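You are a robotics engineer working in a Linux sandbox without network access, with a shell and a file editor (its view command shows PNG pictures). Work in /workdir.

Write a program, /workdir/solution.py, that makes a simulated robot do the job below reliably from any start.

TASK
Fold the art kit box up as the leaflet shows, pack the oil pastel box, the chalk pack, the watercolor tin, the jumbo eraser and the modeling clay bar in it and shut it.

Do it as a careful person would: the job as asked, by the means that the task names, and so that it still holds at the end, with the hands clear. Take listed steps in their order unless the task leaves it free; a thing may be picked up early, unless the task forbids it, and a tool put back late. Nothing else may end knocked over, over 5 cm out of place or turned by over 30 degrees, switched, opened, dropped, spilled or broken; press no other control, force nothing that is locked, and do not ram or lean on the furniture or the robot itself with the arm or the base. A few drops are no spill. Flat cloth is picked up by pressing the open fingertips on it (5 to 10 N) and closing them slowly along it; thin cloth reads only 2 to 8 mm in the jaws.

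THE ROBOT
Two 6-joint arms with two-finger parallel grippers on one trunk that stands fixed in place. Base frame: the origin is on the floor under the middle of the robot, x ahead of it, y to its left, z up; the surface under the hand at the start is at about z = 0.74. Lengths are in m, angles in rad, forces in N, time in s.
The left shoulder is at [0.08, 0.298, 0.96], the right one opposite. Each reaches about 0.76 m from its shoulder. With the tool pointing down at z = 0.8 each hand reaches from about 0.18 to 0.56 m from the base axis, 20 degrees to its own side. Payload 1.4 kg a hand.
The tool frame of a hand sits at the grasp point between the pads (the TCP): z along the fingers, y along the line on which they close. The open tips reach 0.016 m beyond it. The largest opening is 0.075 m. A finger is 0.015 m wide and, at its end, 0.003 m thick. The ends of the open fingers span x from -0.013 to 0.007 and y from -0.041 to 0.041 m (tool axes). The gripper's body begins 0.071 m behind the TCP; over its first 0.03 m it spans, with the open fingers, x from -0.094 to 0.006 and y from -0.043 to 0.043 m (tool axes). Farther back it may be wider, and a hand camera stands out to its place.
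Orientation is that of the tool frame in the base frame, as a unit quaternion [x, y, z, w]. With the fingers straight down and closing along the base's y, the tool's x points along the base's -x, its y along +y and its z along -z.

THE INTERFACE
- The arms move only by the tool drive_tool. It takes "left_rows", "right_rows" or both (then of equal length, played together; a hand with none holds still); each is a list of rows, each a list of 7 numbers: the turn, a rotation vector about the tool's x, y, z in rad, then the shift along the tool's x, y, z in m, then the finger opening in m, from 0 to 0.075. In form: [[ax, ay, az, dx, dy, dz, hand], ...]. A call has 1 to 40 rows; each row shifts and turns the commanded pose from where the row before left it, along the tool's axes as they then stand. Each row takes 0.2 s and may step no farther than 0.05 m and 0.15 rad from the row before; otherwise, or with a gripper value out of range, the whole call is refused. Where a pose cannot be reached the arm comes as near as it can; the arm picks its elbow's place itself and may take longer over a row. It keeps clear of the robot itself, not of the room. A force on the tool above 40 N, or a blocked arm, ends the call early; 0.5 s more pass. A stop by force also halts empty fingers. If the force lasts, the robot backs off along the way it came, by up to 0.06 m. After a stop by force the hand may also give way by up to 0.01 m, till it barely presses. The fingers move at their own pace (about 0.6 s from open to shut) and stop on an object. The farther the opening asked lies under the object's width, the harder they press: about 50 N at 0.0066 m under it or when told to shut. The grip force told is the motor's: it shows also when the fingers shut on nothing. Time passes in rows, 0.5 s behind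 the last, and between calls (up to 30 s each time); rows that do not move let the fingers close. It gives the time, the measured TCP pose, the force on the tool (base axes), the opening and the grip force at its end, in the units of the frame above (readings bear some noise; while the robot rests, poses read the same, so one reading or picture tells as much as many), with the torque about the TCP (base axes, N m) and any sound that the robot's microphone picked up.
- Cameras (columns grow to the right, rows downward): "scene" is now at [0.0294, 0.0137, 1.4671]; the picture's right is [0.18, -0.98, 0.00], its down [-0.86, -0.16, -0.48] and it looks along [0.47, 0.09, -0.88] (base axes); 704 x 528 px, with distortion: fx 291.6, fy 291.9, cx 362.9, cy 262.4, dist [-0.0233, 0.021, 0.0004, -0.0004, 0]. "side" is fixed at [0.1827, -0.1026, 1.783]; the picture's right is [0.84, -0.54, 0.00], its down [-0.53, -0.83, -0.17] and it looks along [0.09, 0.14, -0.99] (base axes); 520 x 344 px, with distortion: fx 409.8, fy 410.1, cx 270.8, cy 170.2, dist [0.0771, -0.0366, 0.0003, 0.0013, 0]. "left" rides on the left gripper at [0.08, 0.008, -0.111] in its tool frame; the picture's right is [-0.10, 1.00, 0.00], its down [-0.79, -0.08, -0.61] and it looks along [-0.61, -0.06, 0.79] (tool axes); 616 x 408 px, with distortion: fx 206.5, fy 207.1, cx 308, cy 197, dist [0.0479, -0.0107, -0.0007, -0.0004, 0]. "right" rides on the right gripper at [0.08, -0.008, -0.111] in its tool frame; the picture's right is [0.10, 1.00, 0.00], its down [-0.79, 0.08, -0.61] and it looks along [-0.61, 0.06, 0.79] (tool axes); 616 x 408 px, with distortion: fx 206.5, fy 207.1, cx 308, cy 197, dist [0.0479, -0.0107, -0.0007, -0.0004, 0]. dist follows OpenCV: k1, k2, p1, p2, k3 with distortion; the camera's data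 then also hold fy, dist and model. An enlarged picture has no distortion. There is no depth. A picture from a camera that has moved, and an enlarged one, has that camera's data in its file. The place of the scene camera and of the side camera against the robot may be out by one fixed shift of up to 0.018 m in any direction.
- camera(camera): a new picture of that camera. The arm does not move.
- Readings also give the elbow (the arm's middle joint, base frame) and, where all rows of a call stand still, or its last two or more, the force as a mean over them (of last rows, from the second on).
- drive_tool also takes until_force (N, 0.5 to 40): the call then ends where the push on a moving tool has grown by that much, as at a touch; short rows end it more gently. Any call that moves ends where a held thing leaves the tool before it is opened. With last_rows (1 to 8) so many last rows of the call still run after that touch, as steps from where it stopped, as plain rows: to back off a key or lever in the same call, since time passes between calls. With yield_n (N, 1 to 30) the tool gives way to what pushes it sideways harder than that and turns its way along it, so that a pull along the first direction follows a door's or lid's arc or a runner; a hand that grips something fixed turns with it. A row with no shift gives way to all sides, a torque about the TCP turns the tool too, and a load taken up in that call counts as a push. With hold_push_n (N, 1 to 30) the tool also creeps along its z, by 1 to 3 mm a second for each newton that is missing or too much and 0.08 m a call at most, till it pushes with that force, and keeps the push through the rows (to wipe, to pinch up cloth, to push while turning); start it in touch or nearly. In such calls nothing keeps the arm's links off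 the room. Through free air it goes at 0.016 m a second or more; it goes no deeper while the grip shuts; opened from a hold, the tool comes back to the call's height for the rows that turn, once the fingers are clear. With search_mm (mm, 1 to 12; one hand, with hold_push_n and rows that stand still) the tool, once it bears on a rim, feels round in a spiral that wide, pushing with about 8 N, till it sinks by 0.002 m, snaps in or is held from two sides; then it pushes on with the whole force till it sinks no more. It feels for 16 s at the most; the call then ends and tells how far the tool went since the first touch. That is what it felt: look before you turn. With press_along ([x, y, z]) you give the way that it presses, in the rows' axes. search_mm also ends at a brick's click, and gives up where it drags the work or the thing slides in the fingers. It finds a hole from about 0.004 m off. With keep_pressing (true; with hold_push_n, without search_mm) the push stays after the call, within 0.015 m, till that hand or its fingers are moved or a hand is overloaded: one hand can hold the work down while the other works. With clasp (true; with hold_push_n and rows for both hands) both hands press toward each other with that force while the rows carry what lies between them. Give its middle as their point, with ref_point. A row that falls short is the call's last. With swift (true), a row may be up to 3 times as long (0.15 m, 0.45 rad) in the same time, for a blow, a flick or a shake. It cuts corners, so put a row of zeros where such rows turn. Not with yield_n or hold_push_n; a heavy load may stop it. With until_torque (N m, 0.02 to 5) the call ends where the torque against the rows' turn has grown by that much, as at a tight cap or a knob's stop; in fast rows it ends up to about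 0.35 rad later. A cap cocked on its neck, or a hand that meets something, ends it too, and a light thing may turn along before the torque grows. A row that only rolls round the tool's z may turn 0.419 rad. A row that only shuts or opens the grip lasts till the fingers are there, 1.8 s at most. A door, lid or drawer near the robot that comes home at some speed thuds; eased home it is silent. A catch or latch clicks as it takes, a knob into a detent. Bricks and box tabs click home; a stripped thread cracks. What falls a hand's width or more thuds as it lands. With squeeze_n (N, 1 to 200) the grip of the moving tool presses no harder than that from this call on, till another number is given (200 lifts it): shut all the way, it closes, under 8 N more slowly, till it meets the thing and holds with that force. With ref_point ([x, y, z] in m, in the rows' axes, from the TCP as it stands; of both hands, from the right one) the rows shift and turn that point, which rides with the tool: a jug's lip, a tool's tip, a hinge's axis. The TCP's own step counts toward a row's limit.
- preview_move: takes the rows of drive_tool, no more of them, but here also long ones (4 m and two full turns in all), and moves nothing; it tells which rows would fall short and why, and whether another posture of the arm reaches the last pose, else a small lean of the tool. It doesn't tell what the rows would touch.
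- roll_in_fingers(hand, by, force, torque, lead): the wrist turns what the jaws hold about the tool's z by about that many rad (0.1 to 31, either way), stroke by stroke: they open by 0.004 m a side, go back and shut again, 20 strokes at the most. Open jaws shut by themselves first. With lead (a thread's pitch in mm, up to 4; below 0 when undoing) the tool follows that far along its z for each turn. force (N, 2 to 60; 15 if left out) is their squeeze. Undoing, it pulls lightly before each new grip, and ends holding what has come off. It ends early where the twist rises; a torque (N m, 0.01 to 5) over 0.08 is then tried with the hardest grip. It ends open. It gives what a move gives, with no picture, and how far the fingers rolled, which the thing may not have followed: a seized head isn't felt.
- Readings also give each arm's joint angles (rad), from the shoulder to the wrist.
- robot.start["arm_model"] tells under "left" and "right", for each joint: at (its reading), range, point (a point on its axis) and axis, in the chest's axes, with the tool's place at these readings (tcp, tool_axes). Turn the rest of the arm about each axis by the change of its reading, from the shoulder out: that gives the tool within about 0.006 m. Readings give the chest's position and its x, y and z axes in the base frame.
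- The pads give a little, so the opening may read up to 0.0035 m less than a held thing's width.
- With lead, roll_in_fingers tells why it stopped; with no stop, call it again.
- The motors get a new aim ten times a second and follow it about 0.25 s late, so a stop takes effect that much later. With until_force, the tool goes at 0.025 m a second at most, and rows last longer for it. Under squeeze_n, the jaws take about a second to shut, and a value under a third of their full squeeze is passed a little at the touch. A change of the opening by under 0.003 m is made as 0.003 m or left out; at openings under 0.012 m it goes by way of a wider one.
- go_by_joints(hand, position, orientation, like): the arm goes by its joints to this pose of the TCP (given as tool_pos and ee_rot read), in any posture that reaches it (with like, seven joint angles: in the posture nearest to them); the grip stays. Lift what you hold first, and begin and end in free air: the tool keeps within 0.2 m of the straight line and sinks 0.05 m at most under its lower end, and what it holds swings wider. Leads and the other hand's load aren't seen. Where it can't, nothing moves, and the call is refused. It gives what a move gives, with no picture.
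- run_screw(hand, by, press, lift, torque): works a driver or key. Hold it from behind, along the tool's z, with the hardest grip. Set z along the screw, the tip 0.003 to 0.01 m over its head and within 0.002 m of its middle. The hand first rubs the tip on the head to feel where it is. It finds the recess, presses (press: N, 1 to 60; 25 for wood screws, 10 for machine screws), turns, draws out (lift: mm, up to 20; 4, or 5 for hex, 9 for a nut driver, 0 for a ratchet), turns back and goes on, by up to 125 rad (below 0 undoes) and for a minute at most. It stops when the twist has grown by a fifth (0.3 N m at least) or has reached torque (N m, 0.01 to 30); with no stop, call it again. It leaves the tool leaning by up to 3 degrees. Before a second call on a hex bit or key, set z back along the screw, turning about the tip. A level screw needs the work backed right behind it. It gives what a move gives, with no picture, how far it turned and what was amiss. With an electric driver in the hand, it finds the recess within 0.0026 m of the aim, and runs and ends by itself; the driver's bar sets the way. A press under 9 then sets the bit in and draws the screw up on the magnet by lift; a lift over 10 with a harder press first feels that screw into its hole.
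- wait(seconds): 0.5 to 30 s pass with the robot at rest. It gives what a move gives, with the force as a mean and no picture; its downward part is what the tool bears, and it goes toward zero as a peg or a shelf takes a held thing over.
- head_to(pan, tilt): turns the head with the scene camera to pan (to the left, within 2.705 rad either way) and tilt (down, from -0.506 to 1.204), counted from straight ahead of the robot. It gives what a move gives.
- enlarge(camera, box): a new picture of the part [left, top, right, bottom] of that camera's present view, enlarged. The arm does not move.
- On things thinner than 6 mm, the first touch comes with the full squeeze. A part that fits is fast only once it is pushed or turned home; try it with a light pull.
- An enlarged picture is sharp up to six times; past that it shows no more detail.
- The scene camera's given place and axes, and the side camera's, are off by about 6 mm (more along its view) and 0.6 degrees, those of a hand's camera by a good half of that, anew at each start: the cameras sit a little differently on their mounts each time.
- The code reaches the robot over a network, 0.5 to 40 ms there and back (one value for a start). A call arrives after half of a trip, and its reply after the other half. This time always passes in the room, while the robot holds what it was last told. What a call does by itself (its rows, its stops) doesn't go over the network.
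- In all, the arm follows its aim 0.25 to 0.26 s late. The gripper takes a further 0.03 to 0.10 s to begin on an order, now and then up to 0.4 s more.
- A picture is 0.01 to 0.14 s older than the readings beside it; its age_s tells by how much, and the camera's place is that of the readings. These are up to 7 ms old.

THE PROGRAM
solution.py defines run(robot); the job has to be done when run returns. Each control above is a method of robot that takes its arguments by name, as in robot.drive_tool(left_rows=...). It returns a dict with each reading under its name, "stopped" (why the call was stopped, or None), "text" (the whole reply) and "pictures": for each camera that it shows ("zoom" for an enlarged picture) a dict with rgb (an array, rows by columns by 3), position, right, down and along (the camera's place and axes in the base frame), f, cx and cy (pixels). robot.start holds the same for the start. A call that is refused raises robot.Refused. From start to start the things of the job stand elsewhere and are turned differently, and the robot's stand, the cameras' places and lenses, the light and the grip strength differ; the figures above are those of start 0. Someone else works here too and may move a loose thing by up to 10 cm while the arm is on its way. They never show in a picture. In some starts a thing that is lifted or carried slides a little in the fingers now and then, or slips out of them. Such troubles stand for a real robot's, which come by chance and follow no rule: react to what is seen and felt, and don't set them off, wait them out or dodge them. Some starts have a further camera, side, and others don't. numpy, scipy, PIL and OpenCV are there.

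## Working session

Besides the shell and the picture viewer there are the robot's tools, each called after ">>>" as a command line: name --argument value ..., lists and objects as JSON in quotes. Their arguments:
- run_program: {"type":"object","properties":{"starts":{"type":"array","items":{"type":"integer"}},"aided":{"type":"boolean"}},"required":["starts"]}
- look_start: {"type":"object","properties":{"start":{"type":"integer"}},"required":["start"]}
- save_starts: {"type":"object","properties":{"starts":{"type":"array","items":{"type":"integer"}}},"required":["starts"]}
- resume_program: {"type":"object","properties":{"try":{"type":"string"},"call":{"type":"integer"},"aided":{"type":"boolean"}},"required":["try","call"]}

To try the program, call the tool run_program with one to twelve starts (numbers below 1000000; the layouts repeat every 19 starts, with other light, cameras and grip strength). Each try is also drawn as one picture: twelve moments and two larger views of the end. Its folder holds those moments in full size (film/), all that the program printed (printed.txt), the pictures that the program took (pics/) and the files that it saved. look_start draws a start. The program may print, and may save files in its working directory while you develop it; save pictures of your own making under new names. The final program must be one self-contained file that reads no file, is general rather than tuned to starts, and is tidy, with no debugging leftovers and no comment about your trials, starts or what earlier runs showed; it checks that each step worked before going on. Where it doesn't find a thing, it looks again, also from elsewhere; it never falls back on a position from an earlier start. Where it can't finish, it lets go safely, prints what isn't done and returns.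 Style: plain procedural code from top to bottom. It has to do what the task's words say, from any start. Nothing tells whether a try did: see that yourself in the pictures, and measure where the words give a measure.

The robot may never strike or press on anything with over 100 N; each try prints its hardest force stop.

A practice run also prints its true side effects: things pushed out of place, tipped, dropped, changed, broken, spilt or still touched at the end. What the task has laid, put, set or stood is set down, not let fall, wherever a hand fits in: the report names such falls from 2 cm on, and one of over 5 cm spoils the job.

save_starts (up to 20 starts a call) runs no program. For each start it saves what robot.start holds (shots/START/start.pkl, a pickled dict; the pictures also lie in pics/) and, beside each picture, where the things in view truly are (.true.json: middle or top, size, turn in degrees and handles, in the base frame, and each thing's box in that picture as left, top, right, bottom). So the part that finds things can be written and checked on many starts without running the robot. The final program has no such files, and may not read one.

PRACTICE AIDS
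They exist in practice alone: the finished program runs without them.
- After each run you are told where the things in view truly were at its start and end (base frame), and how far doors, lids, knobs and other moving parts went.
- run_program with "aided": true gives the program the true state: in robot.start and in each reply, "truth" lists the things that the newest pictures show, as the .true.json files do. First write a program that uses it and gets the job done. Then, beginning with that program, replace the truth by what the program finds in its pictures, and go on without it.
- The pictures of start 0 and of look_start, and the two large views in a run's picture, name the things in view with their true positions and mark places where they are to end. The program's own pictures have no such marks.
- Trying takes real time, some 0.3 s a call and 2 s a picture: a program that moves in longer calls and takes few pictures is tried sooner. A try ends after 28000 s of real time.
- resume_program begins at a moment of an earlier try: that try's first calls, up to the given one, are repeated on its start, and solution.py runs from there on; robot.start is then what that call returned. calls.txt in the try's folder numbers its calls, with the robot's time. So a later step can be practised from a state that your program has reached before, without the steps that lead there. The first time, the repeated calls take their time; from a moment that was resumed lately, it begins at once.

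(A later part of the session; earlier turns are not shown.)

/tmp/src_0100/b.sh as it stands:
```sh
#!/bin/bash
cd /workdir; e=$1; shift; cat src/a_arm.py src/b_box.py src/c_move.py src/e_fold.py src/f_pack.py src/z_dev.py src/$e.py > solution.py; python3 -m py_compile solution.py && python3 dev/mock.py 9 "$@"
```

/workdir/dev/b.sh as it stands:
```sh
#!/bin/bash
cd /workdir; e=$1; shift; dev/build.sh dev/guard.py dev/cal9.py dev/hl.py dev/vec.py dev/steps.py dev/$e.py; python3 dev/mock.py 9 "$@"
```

```bash
cd /workdir && ls src && wc -l src/*.py && cat src/b.sh && cat src/e_fold.py
```

```text
a_arm.py
b.sh
b_box.py
c_move.py
d_see.py
e_fold.py
f_pack.py
g_main.py
x1.py
x10.py
x11.py
x12.py
x2.py
x3.py
x4.py
x5.py
x6.py
x7.py
x8.py
x9.py
z_dev.py
   172 src/a_arm.py
    97 src/b_box.py
   336 src/c_move.py
   373 src/d_see.py
   415 src/e_fold.py
   262 src/f_pack.py
    81 src/g_main.py
     5 src/x1.py
    14 src/x10.py
     3 src/x11.py
     7 src/x12.py
     5 src/x2.py
    32 src/x3.py
    36 src/x4.py
    12 src/x5.py
     5 src/x6.py
    33 src/x7.py
     4 src/x8.py
    16 src/x9.py
   116 src/z_dev.py
  2024 total
#!/bin/bash
# b.sh NAME [runs/dir logindex]: build solution.py (dev version), optionally with the state of an earlier run
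cd /workdir; cat src/a_arm.py src/b_box.py src/c_move.py src/d_see.py src/e_fold.py src/f_pack.py $(ls src/g_*.py 2>/dev/null) src/z_dev.py src/$1.py > solution.py
if [ -n "$2" ]; then python3 - $2 $3 <<'P'
import sys, pickle, base64, zlib
e = pickle.load(open(sys.argv[1] + '/log.pkl', 'rb'))[int(sys.argv[2])]
s = open('solution.py').read().replace('RESUME = None', 'RESUME = ' + repr(base64.b64encode(zlib.compress(pickle.dumps((e['S'], e['TRUE']))))))
open('solution.py', 'w').write(s)
P
python3 dev/at.py $2 $3; fi
python3 -m pyflakes solution.py 2>/dev/null | grep -v redefinition; python3 -m py_compile solution.py

# ---------------------------------------------------------------- folding

def pad(point, out, along, lean, slant, yaw=0, w=75, force=(0, 0, 0), other=(0, 0, 0)):
    """The pad of the finger on the side `out` at a point. The tool's x lies about along `along`;
    the wrist leans by `lean` toward `out` and by `slant` toward `along`."""
    out, along = swing(yaw, out, along), swing(yaw, along, -out)
    down = swing(slant, -Z, -along)
    R = axes(swing(lean, down, -out), swing(slant, along, -Z))
    return stop(point, R, w, force, np.sign(R[:, 1] @ out), other)


def press_on(hand, spot, R, force):
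    """Set the shut fingers gently on a spot and lean on it."""
    spot = spot + S['floor'][hand] * Z
    move(hand, *[stop(spot + z * Z, R) for z in (9, 6.5, 4, 1.5, -1)], stop(spot, R, force=force))
    return lambda f: stop(spot, R, force=f)


def plan_stroke(after, ways, spots, force, step=30, sweeps=()):
    """Of these ways (cost, hand, stops) take the best, while the other hand holds the box on one of the spots.
    `after` holds the angles that the creases should keep."""
    tops = [(*thing['slot'], CARD + thing['size'][2], 0) for name, thing in SUPPLIES.items() if name in S['packed'] and thing['squeeze'] > 10]
    spots, force = (tops, force * 10 / np.linalg.norm(force)) if tops else (spots, force)
    cost, hand, stops, spot, R, gap = choose(ways, spots, force, box_cloud(*[S['angles'] | a for a in ({}, *sweeps)]))
    return dict(action=make_stroke, cost=cost, hand=hand, stops=stops, spot=spot, R=R, force=force, step=step, after=after)


def make_stroke(hand, stops, spot, R, force, step, **_):
    holder = OTHER[hand]
    print('plan', round(_['cost'], 2), hand, ints(in_box(carry(stops['near'][0]['T'], TIP))), (S['box'][:3, :3].T @ stops['near'][0]['T'][:3, [0, 2]]).T.round(2).tolist(), spot, R[:, [0, 2]].T.round(2).tolist())
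    travel({hand: stops['near'][0], holder: stop(spot + 12 * Z, R)})
    hold = press_on(holder, spot, R, force * Z)
    if 'land' in stops:
        move(hand, *stops['land'], step=3)
    if 'feel' in stops:
        move(hand, *stops['feel'], rest=1); st('feel', [hand])
        off = np.clip(fingertip(hand)[2] - S['floor'][hand], -8, 8)
        S['floor'][hand] += off / 2
        stops = {stage: [dict(p, T=raised(p, off)['T']) for p in path] for stage, path in stops.items()}
    go({hand: stops['push'], holder: [hold(force * Z), hold(force)]}, step); st('push')
    for part in ([[p] for p in stops['fold'][:7]] + [stops['fold'][7:]] if S.get('stepwise') else [stops['fold']]): move(hand, *part, step=step); st('fold')
    if 'seat' in stops:
        for p in stops['seat']:
            move(hand, p, step=8, rest=3); st('seat')
    go({hand: stops['leave'], holder: [hold(force * [0.5, 0.5, 1]), hold(force * Z)]})
    move(holder, hold(0 * Z), raised(hold(0 * Z), 10)); st('off')


def lift_ways(out, hinge, length, places, radial, tangential, top):
    """Ways to catch the edge of a flat panel with the tip of a pad and bend it up by `top` degrees."""
    def stops(hand, along, place, slant):
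        def at(angle, force=(0, 0, 0), off=0, up=0):
            point = (hinge + off) * out + place * np.cross(Z, out) + length * swing(angle, out)
            return pad(point + (up + S['floor'][hand]) * Z, out, along, 6, slant, 12 * np.sign(slant), 75, force)

        def pushing(angle, share=1):
            return at(angle, share * (min(0.2 + angle / 18, 1) * tangential * swing(angle + 90, out)
                                      - radial * swing(angle, out)))

        return dict(near=[at(0, off=9, up=12)], land=[at(0, off=9, up=-1.5)], feel=[at(0, -5 * Z, off=9)],
                    push=[at(0, -2 * Z, off=3, up=-1), at(0, -2 * Z - radial * out, up=-1)],
                    fold=[pushing(a) for a in np.linspace(0, top, 8)[1:]],
                    leave=[pushing(0.7 * top, 0.4), at(top / 2), at(top / 2, off=10)])

    return [(abs(slant - 4) / 25 + abs(place) / 100, hand, stops(hand, s * np.cross(Z, out), place, slant))
            for hand in HANDS for s in (1, -1) for place in places for slant in (8, 15, -8)]


def side_stops(hand, out, along, v, slant, now):
    """A pad catches the edge of a side wall, which stands at `now` degrees, and presses it nearly flat on the floor."""
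    edge = 52.6
    height = edge * np.sin(np.radians(now))
    depth = min(height, 12)

    def at(angle, force=(0, 0, 0), off=0, up=0, w=75):
        radius = edge - (depth + 2) * (angle > 90)
        point = (SIDE_U + off) * out + v * V + radius * swing(angle, out) - depth * (angle <= 90) * Z
        return pad(point + (up + S['floor'][hand]) * Z, out, along, 6, slant, 12 * np.sign(slant), w, force)

    def pushing(angle, radial, tangential):
        force = tangential * swing(angle + 90, out) - radial * swing(angle, out)
        return at(angle, force, up=2 * (angle > 90), w=np.interp(angle, [75, 120], [75, 34]))

    down = 2 * Z * (height <= depth)
    return dict(near=[at(now, off=9, up=12)], land=[at(now, off=9, up=-1.5)],
                push=[at(now, -down, off=3, up=-1), at(now, -down / 2 - 5 * out, up=-1)],
                fold=[pushing(a, np.clip(5 / np.tan(np.radians(a)), 1.5, 8), min(1 + (a - now) / 4, 5.3))
                      for a in np.r_[now + 8:124:12]]
                + [pushing(133, 2, 6.5), pushing(141, 3, 11), pushing(149, 3, 15)] + [pushing(156, 3, 17)] * 35,
                leave=[pushing(135, 1, 5), pushing(110, 0, 2), at(80, w=40), at(80, off=12, up=5, w=40)])


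def floor_spots(out, depths, widths=(-30, 0, 30)):
    """Spots on the box's floor, so far toward `out`; the farther, the better."""
    return [(*(d * out + w * np.cross(Z, out) + CARD * Z), (max(depths) - d) / 200 + abs(w) / 100)
            for d in depths for w in widths]


def plan_side(side):
    out, now = U if side == 'far' else -U, S['angles'][side]
    if now < 6:
        return plan_stroke({side: 14}, lift_ways(out, SIDE_U, 52.6, (-70, -35, 0, 35, 70), 9.5, 5.5, 42),
                           floor_spots(out, (-20, 5, 30)), 5.5 * out - 18 * Z)
    ways = [(abs(slant - 4) / 25 + abs(v) / 100, hand, side_stops(hand, out, along, v, slant, now))
            for hand in HANDS for along in (V, -V) for v in (-60, -30, 0, 30, 60) for slant in (8, 16, 24, -8, -16)]
    return plan_stroke({side: 86, side + ' front': -28, side + ' back': -28}, ways, floor_spots(out, (-70, -45, -20)), 3 * out - 14 * Z)


def ear_stops(out, end, along, lean, slant, roll):
    """The outer finger sweeps the ear in, the inner one takes over, and both pinch it against its wall."""
    R = axes(swing(lean, swing(slant, -Z, -along), -out), swing(roll, swing(slant, along, -Z), out))
    middle = 103 + 12 * np.tan(np.radians(lean))
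    lead = 5 + 20 * np.tan(np.radians(45 - slant)) if along @ end > 0 else 6

    def at(u, v, z, w, push=0, angle=0):
        return stop(u * out + (v + lead) * end + z * Z, R, w, push * swing(angle, -out, -end))

    return dict(near=[at(126, 126, 65, 70)], push=[at(126, 126, 20, 70), at(100, 128, 18, 60)],
                fold=[at(84, 130, 18, 56, 1), at(68, 126, 18, 46, 1.2, 25), at(56, 112, 20, 38, 1.2, 55),
                      at(50, 82, 24, 38, 1.2, 90), at(54, 112, 24, 42), at(62, 140, 24, 50), at(118, 140, 26, 66),
                      at(116, 116, 28, 70, 1, 60), at(113, 92, 32, 72, 1.5, 80),
                      at(112, 75, 32, 68, 1.5, 90), at(middle, 58, 31, 55, 1.2, 90),
                      at(middle, 48, 30, 35, 0.6, 90)] + [at(middle, 48, 30, 17)] * 3,
                leave=[at(middle, 58, 30, 55), at(111, 80, 32, 70), at(112, 102, 34, 72), at(112, 106, 78, 72)])


def plan_ear(ear):
    out, end = U if 'far' in ear else -U, V if 'front' in ear else -V
    ways = [(max(5 - lean, 0) / 10 + max(lean - 5, 0) / 20 + abs(roll) / 25 + abs(tilt - (30 if s > 0 else 10)) / 20, hand,
             ear_stops(out, end, s * end, lean, s * tilt, roll))
            for hand in HANDS for s in (1, -1) for lean in (0, -8, 8, -16, 16) for tilt in (25, 15, 35, 5, -5)
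            for roll in (0, -15, 15)]
    spots = [(*(u * out + v * end + CARD * Z), np.hypot(u, v) / 150) for u in (-50, 0) for v in (-50, -10)]
    return plan_stroke({ear: 83}, ways, spots, -12 * Z, 15)


def inner_wall(u, front, top, inner, radius):
    """A point on the inner wall, so far from its crease."""
    return (u * U + FRONT_V * V + CARD / 2 * Z + WALL * swing(front, V) + 6.4 * swing(front + top, V)
            + radius * swing(front + top + inner, V))


def crease_stops(hand, along, u, slant):
    """The jaws slip over the inner wall; one fingertip holds the front wall down while they bend its top crease."""
    _, v, z = inner_wall(u, *[S['angles'][name] for name in ('front', 'top', 'inner')], 50.2) - FRONT_V * V
    now, length = np.degrees(np.arctan2(z, v)), np.hypot(v, z)

    def edge(angle, depth, lean, w, radial=0, tangential=0, off=0):
        point = u * U + (FRONT_V + off) * V + length * swing(angle, V) - depth * swing(lean, Z, V)
        force = tangential * swing(angle + 90, V) - radial * swing(angle, V)
        return pad(point + S['floor'][hand] * Z, V, along, lean, slant, 0, w, force)

    def wall(angle, radius, lean, w, down=0, up=0):
        point = u * U + FRONT_V * V + radius * swing(angle, V) + (CARD + up + S['floor'][hand]) * Z
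        return pad(point, -V, along, -lean, slant, 0, w, -down * Z)

    return dict(near=[edge(now, -2, 6, 60, off=10)], land=[edge(now, 12, 6, 60, off=10)],
                push=[edge(now, 12, 6, 60, off=3), edge(now, 12, 6, 60, 3)],
                fold=[edge(now + 12, 12, 14, 60, 4, 2.5), edge(now / 2 + 38, 14, 14, 60, 2, 2.7), edge(62, 14, 10, 56, 1, 2.7)]
                + [edge(80, 14, 6, 50, 0.5, 2.7)] * 8 + [edge(55, 18, 20, 50, 0, 1), edge(29, 22, 38, 50)]
                + [wall(53, 42, 38, 42), wall(37, 42, 37, 34, 1), wall(27, 42, 28, 30, 4), wall(14, 42, 13, 26, 7),
                   wall(0, 43, 0, 22, 10), wall(0, 48, 0, 11, 10)] + [wall(0, 53, 0, 0, 9)] * 3 + [wall(0, 53, -22, 0, 9)] * 8,
                leave=[wall(0, 53, 0, 0, 5), wall(0, 48, 4, 25, 2), wall(0, 42, 8, 55, up=8), wall(0, 42, 8, 55, up=85)])


def raise_stops(hand, along, u, slant):
    """A pad against the creased top of the front wall stands that wall up."""
    now = [S['angles'][name] for name in ('front', 'top', 'inner')]
    outside = max(inner_wall(u, *now, r)[1] for r in (0, 53)) + 10

    def at(v, z, force=(0, 0, 0)):
        return pad([u, v, z + S['floor'][hand]], V, along, 5, slant, 0, 75, force)

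    def pushing(angle, inward):
        _, v, z = inner_wall(u, angle, 0, 0, -6.4)
        return at(v + 1.5 + 15 / np.tan(np.radians(angle)) * (angle > 85), max(z - 17, 3), max(2 - angle / 30, 0) * Z - inward * V)

    first = max(now[0] + 8, 22)
    low = max(WALL * np.sin(np.radians(first)) - 15.5, 3)
    return dict(near=[at(outside, 45)], push=[at(outside, low), at(outside - 15, low, -V)],
                fold=[pushing(first, 5), pushing(first, 9), pushing(first, 9)]
                + [pushing(a, np.interp(a, [40, 70], [9, 6.5])) for a in np.linspace(first, 82, 7)[1:]],
                leave=[pushing(62, 3), pushing(45, 0), at(146, 40), at(150, 100)])


def roll_stops(hand, along, u, slant):
    """The outer finger stands the front wall up and backs it; the inner one takes the inner wall over and down."""
    def at(v, z, lean, w, push=0, other=(0, 0), down=0):
        return pad([u, v, z + S['floor'][hand]], V, along, lean, slant, 0, w, [0, -push, -down], [0, *other])

    free = at(105, 27, 0, 34)
    return dict(near=[at(180, 58, 50, 54)], push=[at(180, 33, 50, 54), at(164, 33, 50, 54)],
                fold=[at(135, 32, 50, 54, 0, (-1.5, -0.3)), at(110, 31, 50, 54, 0, (-2, -1.5)),
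                      at(93, 29, 51, 54, 5, (-1.5, -1.5)), at(93, 29, 41, 53, 4, (-0.5, -4)),
                      at(93, 28, 31, 52, 2.5, (0, -6.5)), at(93, 27, 18, 47, 3, (3, -8.5)),
                      at(93, 26, 3, 38, 7, (5, -8)), at(100, 25, -14, 34, 9, (7.5, -7)),
                      at(99, 25, -14, 22, 9, (8, -7)), at(94, 25, -12, 8, 1, down=8), at(94, 25, -12, 8, 1, down=8)],
                seat=[at(97, 25, -17, 12, 1, down=10), at(100, 26, -21, 15, 1, down=12), at(103, 27, -25, 18, 1, down=14), at(105, 27, -25, 22, 1, down=14), at(106, 27, -25, 26, 1, down=8)],
                leave=[at(107, 27, -15, 32), free, raised(free, 55), raised(free, 90)])


def plan_front(_):
    def ways(stops, slants):
        return [(abs(slant) / 20 + abs(u) / 60, hand, stops(hand, along, u, slant))
                for hand in HANDS for along in (U, -U) for u in (-25, 0, 25) for slant in slants]

    front, top = S['angles']['front'], S['angles']['top']
    if on_panel('inner', (0, 201))[2] < 13:
        return plan_stroke(dict(front=10, top=4, inner=3), lift_ways(V, FRONT_V, 109.7, (-25, 0, 25), 9, 3, 44),
                           floor_spots(V, (-20, 5, 30)), 5 * V - 18 * Z)
    if top < 30:
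        return plan_stroke(dict(front=10, top=54, inner=3), ways(crease_stops, (0, 8, -8, 16, -16)),
                           floor_spots(V, (-50, -25, 0)), 2 * V - 16 * Z, 15)
    if front < 30:
        return plan_stroke(dict(front=43, top=55, inner=3), ways(raise_stops, (0, 10, -10, 20, -20)),
                           floor_spots(V, (-60, -40, -20)), 3 * V - 18 * Z, 15)
    return plan_stroke(LATCHED, ways(roll_stops, (0, 10, -10, 20, -20)), floor_spots(V, (-65, -45)), 2 * V - 18 * Z, 15)


def on_panel(name, point, **angles):
    """Where a point (u, v) of the flat blank has gone, with these creases at other angles than now."""
    return carry(panel_frames(S['angles'] | angles)[name], [*point, CARD / 2])


def lid_stops(hand, along, u, slant, lean):
    """A pad goes under the flap and bends the lid up; then the jaws take the flap and draw the back wall after it."""
    def at(back, lid, w=75, push=0, pull=0, off=0, depth=26):
        angle = back + lid
        leaning = np.interp(angle, [20, 64, 90], [lean, 27, 4])
        edge = on_panel('flap', (u, -361.7), back=back, lid=lid)
        point = edge - depth * swing(max(angle, 90 - leaning), -V) - (1.5 + off) * swing(leaning, V)
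        point[2] = max(point[2], 10) + S['floor'][hand]
        return pad(point, -V, along, leaning, slant, 0, w, push * swing(angle + 90, -V) + pull * swing(angle, -V))

    now = S['angles']['back'], S['angles']['lid']
    return dict(near=[at(*now, off=22, depth=-20)], push=[at(*now, off=22), at(*now, off=5)],
                fold=[at(*state, push=1.2) for state in np.linspace([now[0], now[1] + 8, 75], [8, 56, 30], 7)]
                + [at(8, 56, 0, 1)] * 4 + [at(*state, 0, 1, 7.5) for state in np.linspace([14, 52], [66, 24], 5)]
                + [at(66, 24, 0, 1, 7.5)] * 12,
                leave=[at(50, 26, 0, 0.3, 1), at(32, 28, 0)] + [at(32, 28, 50, off=22)] * 2 + [at(32, 28, 50, off=22, depth=-25)])


def behind_lid(u, back, lid, along_lid, off=0):
    """A point behind the lid's outer face, so far from its hinge."""
    return on_panel('lid', (u, -144.8 - along_lid), back=back, lid=lid) - (1.5 + off) * swing(back + lid + 90, -V)


def back_stops(hand, along, u, slant, lean):
    """The shut fingers push the lid upright, come in low behind it, wedge the back wall up and press it home."""
    def at(v, z, push=0):
        return pad([u, v, z + S['floor'][hand]], -V, along, lean, slant, 0, 0, push * V)

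    def on_lid(*place, push=0):
        return at(*behind_lid(u, *place)[1:], push)

    now = S['angles']['back'], S['angles']['lid']
    low = np.clip(WALL * np.sin(np.radians(now[0])) - 5, 8, 16)
    return dict(near=[on_lid(*now, 240, 30)], push=[on_lid(*now, 195, 30), on_lid(*now, 190, 10)],
                fold=[on_lid(*place, push=0.6) for place in ((32, 35, 190), (44, 46, 185), (46, 42, 125))]
                + [at(-155, 75, 0.6), at(-163, low + 6, 0.6), at(-150, low, 1), at(-135, low, 2), at(-120, low + 6, 4),
                   at(-108, 30, 5.5), at(-100, 36, 6.5)] + [at(-93, 40, 8.5)] * 32,
                leave=[at(-110, 34, 4), at(-150, 30), at(-205, 60), at(-250, 130)])


def plan_back(_):
    spots = floor_spots(-V, (-55, -35, -10, 20))
    flat = max(S['angles'][name] for name in ('far wing', 'near wing', 'flap')) < 35
    if flat and on_panel('flap', (0, -361.7))[2] < 18:
        return plan_stroke(dict(back=4, lid=5), lift_ways(-V, FRONT_V, 270, (-40, 0, 40), 5, 1.3, 36), spots, -2 * V - 16 * Z)
    if flat and S['angles']['back'] < 13:
        ways = [(abs(slant) / 20 + abs(u) / 100 + (50 - lean) / 20, hand, lid_stops(hand, along, u, slant, lean))
                for hand in HANDS for along in (U, -U) for u in (-40, 0, 40) for slant in (0, 12, -12, 24, -24)
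                for lean in (50, 40, 30)]
        return plan_stroke(dict(back=20, lid=23), ways, floor_spots(-V, (-5, 15, 40)), -20 * Z, sweeps=[dict(back=80, lid=12)])
    ways = [(abs(slant) / 20 + abs(u) / 60 + abs(45 - lean) / 10, hand, back_stops(hand, along, u, slant, lean))
            for hand in HANDS for along in (U, -U) for u in (-30, 0, 30) for slant in (0, 12, -12, 24, -24)
            for lean in (45, 38)]
    return plan_stroke(dict(back=42, lid=27), ways, spots, -3 * V - 20 * Z, sweeps=[dict(back=91, lid=a) for a in (0, 22)])


def lid_axes(**angles):
    """The direction from the lid's hinge to its flap, and the normal of its inner face."""
    frame = panel_frames(S['angles'] | angles)['lid']
    return -frame[:3, 1], frame[:3, 2]


def wing_bend_stops(name, tilt, facing, first, last):
    """The jaws take a wing by its top corner and turn it about its crease."""
    out, (up, inward) = PANELS[name][2], lid_axes()
    root = on_panel('lid', (107 * out[0], -276 + tilt / 4))

    def at(tool, wing, w, back=0):
        along = swing(tool, out, inward)
        R = axes(-swing(tilt, up, along), facing * swing(tilt, along, -up))
        return stop(root + (27 - tilt / 15) * swing(wing, out, inward) - back * R[:, 2], R, w)

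    now = S['angles'][name]
    first = max(first, now)
    return dict(near=[at(first, now, 50, 50)], push=[at(first, now, 50), at(first, now, 50)],
                fold=[at(first, (first + now) / 2, 20)] + [at(first, first, 0)] * 3
                + [at(a, a, 0) for a in np.linspace(first, last, 9)[1:]] + [at(last, last, 0)] * 10,
                leave=[at(a, a, 0) for a in np.linspace(last, 70, 4)] + [at(70, 70, 36)] * 2 + [at(70, 70, 36, 55)])


def press_stops(name, place, tilt, facing, final={}):
    """The back of one finger pushes a wing or the flap over by its edge; the hand turns till the other finger is
    behind the lid, and they press it flat against the lid. On the way the lid may swing to its `final` angles."""
    def at(beyond, over, turned, w, push=0, share=1, lift=0):
        angles = {k: S['angles'][k] + share * (final[k] - S['angles'][k]) for k in final}
        up, inward = lid_axes(**angles)
        out, crease = (up, U) if name == 'flap' else (PANELS[name][2], up)
        along = swing(turned, out, inward)
        R = axes(-swing(tilt, crease, along), facing * swing(tilt, along, -crease))
        point = on_panel('lid', place, **angles) + beyond * out + over * inward + 6 * abs(R[:, 2] @ crease) * along - lift * R[:, 2]
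        return stop(point, R, w, -push * out, np.sign(R[:, 1] @ swing(turned + 90, out, inward)))

    return dict(near=[at(45, 27, 78, 20, share=0, lift=35)], push=[at(45, 27, 78, 20, share=0), at(32, 27, 78, 20, share=0)],
                fold=[at(18, 27, 78, 20, 1.5, 0), at(2, 28, 78, 24, 3.2, 0), at(-3, 28, 52, 40, 3.6, 0.35), at(-7, 28, 26, 46, 4, 0.7),
                      at(-13, 26, 0, 40, 5), at(-23, 20, 0, 26, 5), at(-28, 10, 0, 12, 2)] + [at(-28, 5, 0, 0)] * 15,
                leave=[at(-26, 25, 0, 30), at(-10, 48, 0, 60), at(10, 55, 0, 70), at(25, 55, 0, 70, lift=40)])


def flap_stops(along, u, slant, low):
    """The jaws take the flap and turn it about its crease, while the lid leans back to `low` degrees."""
    back, lid, now = (S['angles'][name] for name in ('back', 'lid', 'flap'))

    def at(flap, w, away=0):
        give = max(back + lid - low, 0) * np.clip((flap - now) / 55, 0, 1) / 2
        angles = dict(back=back - give, lid=lid - give, flap=flap)
        frame = panel_frames(S['angles'] | angles)['flap']
        R = axes(swing(slant, frame[:3, 1], -along), swing(slant, along, frame[:3, 1]))
        return stop(on_panel('flap', (u, -339), **angles) - away * R[:, 2], R, w)

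    return dict(near=[at(now, 60, 50)], push=[at(now, 60), at(now, 60)],
                fold=[at(now, 0)] * 4 + [at(a, 0) for a in np.linspace(now, 118, 7)[1:]] + [at(118, 0)] * 12,
                leave=[at(85, 0), at(58, 0), at(58, 50), at(58, 50), at(58, 50, 50)])


def plan_wing(wing):
    out, spots = PANELS[wing][2], floor_spots(-V, (-10, 20, 50), (-50, 0, 50))
    if S['angles']['back'] < 30:
        return plan_back('back')
    if S['angles'][wing] < 55:
        ways = [(first / 60 + (130 - last) / 20, hand, wing_bend_stops(wing, tilt, facing, first, last))
                for hand in HANDS for tilt, facing in ((0, -1), (15, -1), (30, -1), (45, 1), (60, 1))
                for first in (0, 20, 40) for last in (130, 120)]
        return plan_stroke({wing: 70}, ways, spots, -20 * Z, 20)
    ways = [(0, hand, press_stops(wing, (107 * out[0], -279 + tilt / 4), tilt, facing))
            for hand in HANDS for tilt, facing in ((0, -1), (15, -1), (30, -1), (35, 1), (45, 1), (60, 1))]
    return plan_stroke({wing: 99}, ways, spots, 2 * out - 20 * Z, 20)


def plan_flap(_):
    spots = floor_spots(-V, (-50, -20, 10), (-50, 0, 50))
    if S['angles']['flap'] < 48:
        ways = [(abs(slant) / 20 + abs(u) / 50 + (low - 20) / 20, hand, flap_stops(along, u, slant, low))
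                for hand in HANDS for along in (U, -U) for u in (-40, 0, 40) for slant in (0, 15, -15) for low in (50, 35, 20)]
        return plan_stroke(dict(back=10, lid=22, flap=60), ways, spots, -12 * Z, 20)
    final_lid = 32 if S['angles']['lid'] < 35 else 22
    ways = [(abs(tilt - 90) / 40 + abs(u) / 80 + back / 60, 'right', press_stops('flap', (u, -317.5), tilt, facing, dict(back=back, lid=final_lid)))
            for u in (-40, 0, 40) for tilt in (60, 75, 90, 105, 120) for facing in (1, -1) for back in (12, 28)]
    return plan_stroke(dict(back=np.clip(S['angles']['back'], 15, 30), lid=24, flap=99), ways, spots, -2 * V - 14 * Z, 20)


def shut_stops(hand, along, u, slant):
    """The upper finger raises the lid and then bears on it near its hinge, which keeps the back wall up.
    That wall is left a little short of upright, so that the flap clears the front wall."""
    def at(back, lid, along_lid, push=0, off=0, lean=45, w=52):
        point = behind_lid(u, back, lid, along_lid, off + 3) + S['floor'][hand] * Z
        return pad(point, V, along, -lean, slant, 0, w, push * swing(back + lid + 90 + (w - 52) * 0.7 * (lid < 85), -V))

    back, lid = S['angles']['back'], S['angles']['lid']
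    return dict(near=[at(back, lid, 235, off=25)], push=[at(back, lid, 175, off=25), at(back, lid, 170, off=5)],
                fold=[at(b, a, d, f) for b, a, d, f in ((30, 35, 165, 0.4), (48, 47, 160, 0.6), (52, 44, 100, 0.8), (58, 42, 40, 2),
                                                        (74, 44, 40, 3), (90, 48, 40, 4.2), (90, 58, 40, 5))],
                down=[at(87, 68, 40, 5.5, lean=41, w=66), at(86, 76, 40, 6.3, lean=37, w=66), at(86, 83, 40, 7.2, lean=32, w=66),
                      at(88, 90, 40, 8, lean=25, w=66)],
                leave=[at(88, 90, 40, 0, lean=25, w=66), at(88, 90, 40, off=50, lean=25, w=66)])


def home_stops(hand, along, u, slant):
    """A fingertip backs the front wall, then presses the lid home."""
    def at(v, z, force=(0, 0, 0), lean=40):
        return pad([u, v, z + S['floor'][hand]], V, along, lean, slant, 0, 0, force)

    return dict(near=[at(115, 70)], push=[at(115, 35), at(97, 35), at(95, 35, -1.5 * V)],
                over=[at(115, 45), at(115, 115, lean=30), at(62, 115, lean=20)],
                press=[at(62, 80, lean=20), at(62, 60, -3 * Z, 20), at(62, 56, -5 * Z, 20)],
                leave=[at(62, 58, lean=20), at(62, 120, lean=20)])


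def plan_shut(_):
    """Shut the lid; first make up for a wing or flap that has come unfolded, and open a lid that has taken too much of a set."""
    wing = min(('far wing', 'near wing'), key=S['angles'].get)
    if S['angles'][wing] < 84:
        return plan_wing(wing)
    if S['angles']['flap'] < 88 or S['angles']['lid'] > 38:
        return plan_flap('flap')
    options = [(abs(slant) / 20 + abs(u) / 40, along, u, slant) for along in (U, -U) for u in (-20, 0, 20) for slant in (0, 12, -12, 24, -24)]
    right, left = (reachable([(cost, hand, stops(hand, *rest)) for cost, *rest in options])[0]
                   for hand, stops in (('right', shut_stops), ('left', home_stops)))
    return dict(action=shut, cost=right[0] + left[0], right=right[2], left=left[2], after=dict(back=88, lid=94, flap=98))


def shut(right, left, **_):
    for w in (right, left): print('plan', ints(in_box(carry(w['push'][0]['T'], TIP))), (S['box'][:3, :3].T @ w['push'][0]['T'][:3, [0, 2]]).T.round(2).tolist())
    travel({'right': right['near'][0], 'left': left['near'][0]})
    go({'right': right['push'], 'left': left['push']}, 15); st('push')
    move('right', *right['fold'], step=15); st('lid')
    for p in right['down']:
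        move('right', p, step=3, rest=2); st('down')
    move('left', *left['over']); st('over')
    move('left', *left['press'], step=5, rest=6); st('press')
    go({'left': left['leave'], 'right': right['leave']}, 15); st('leave')
```

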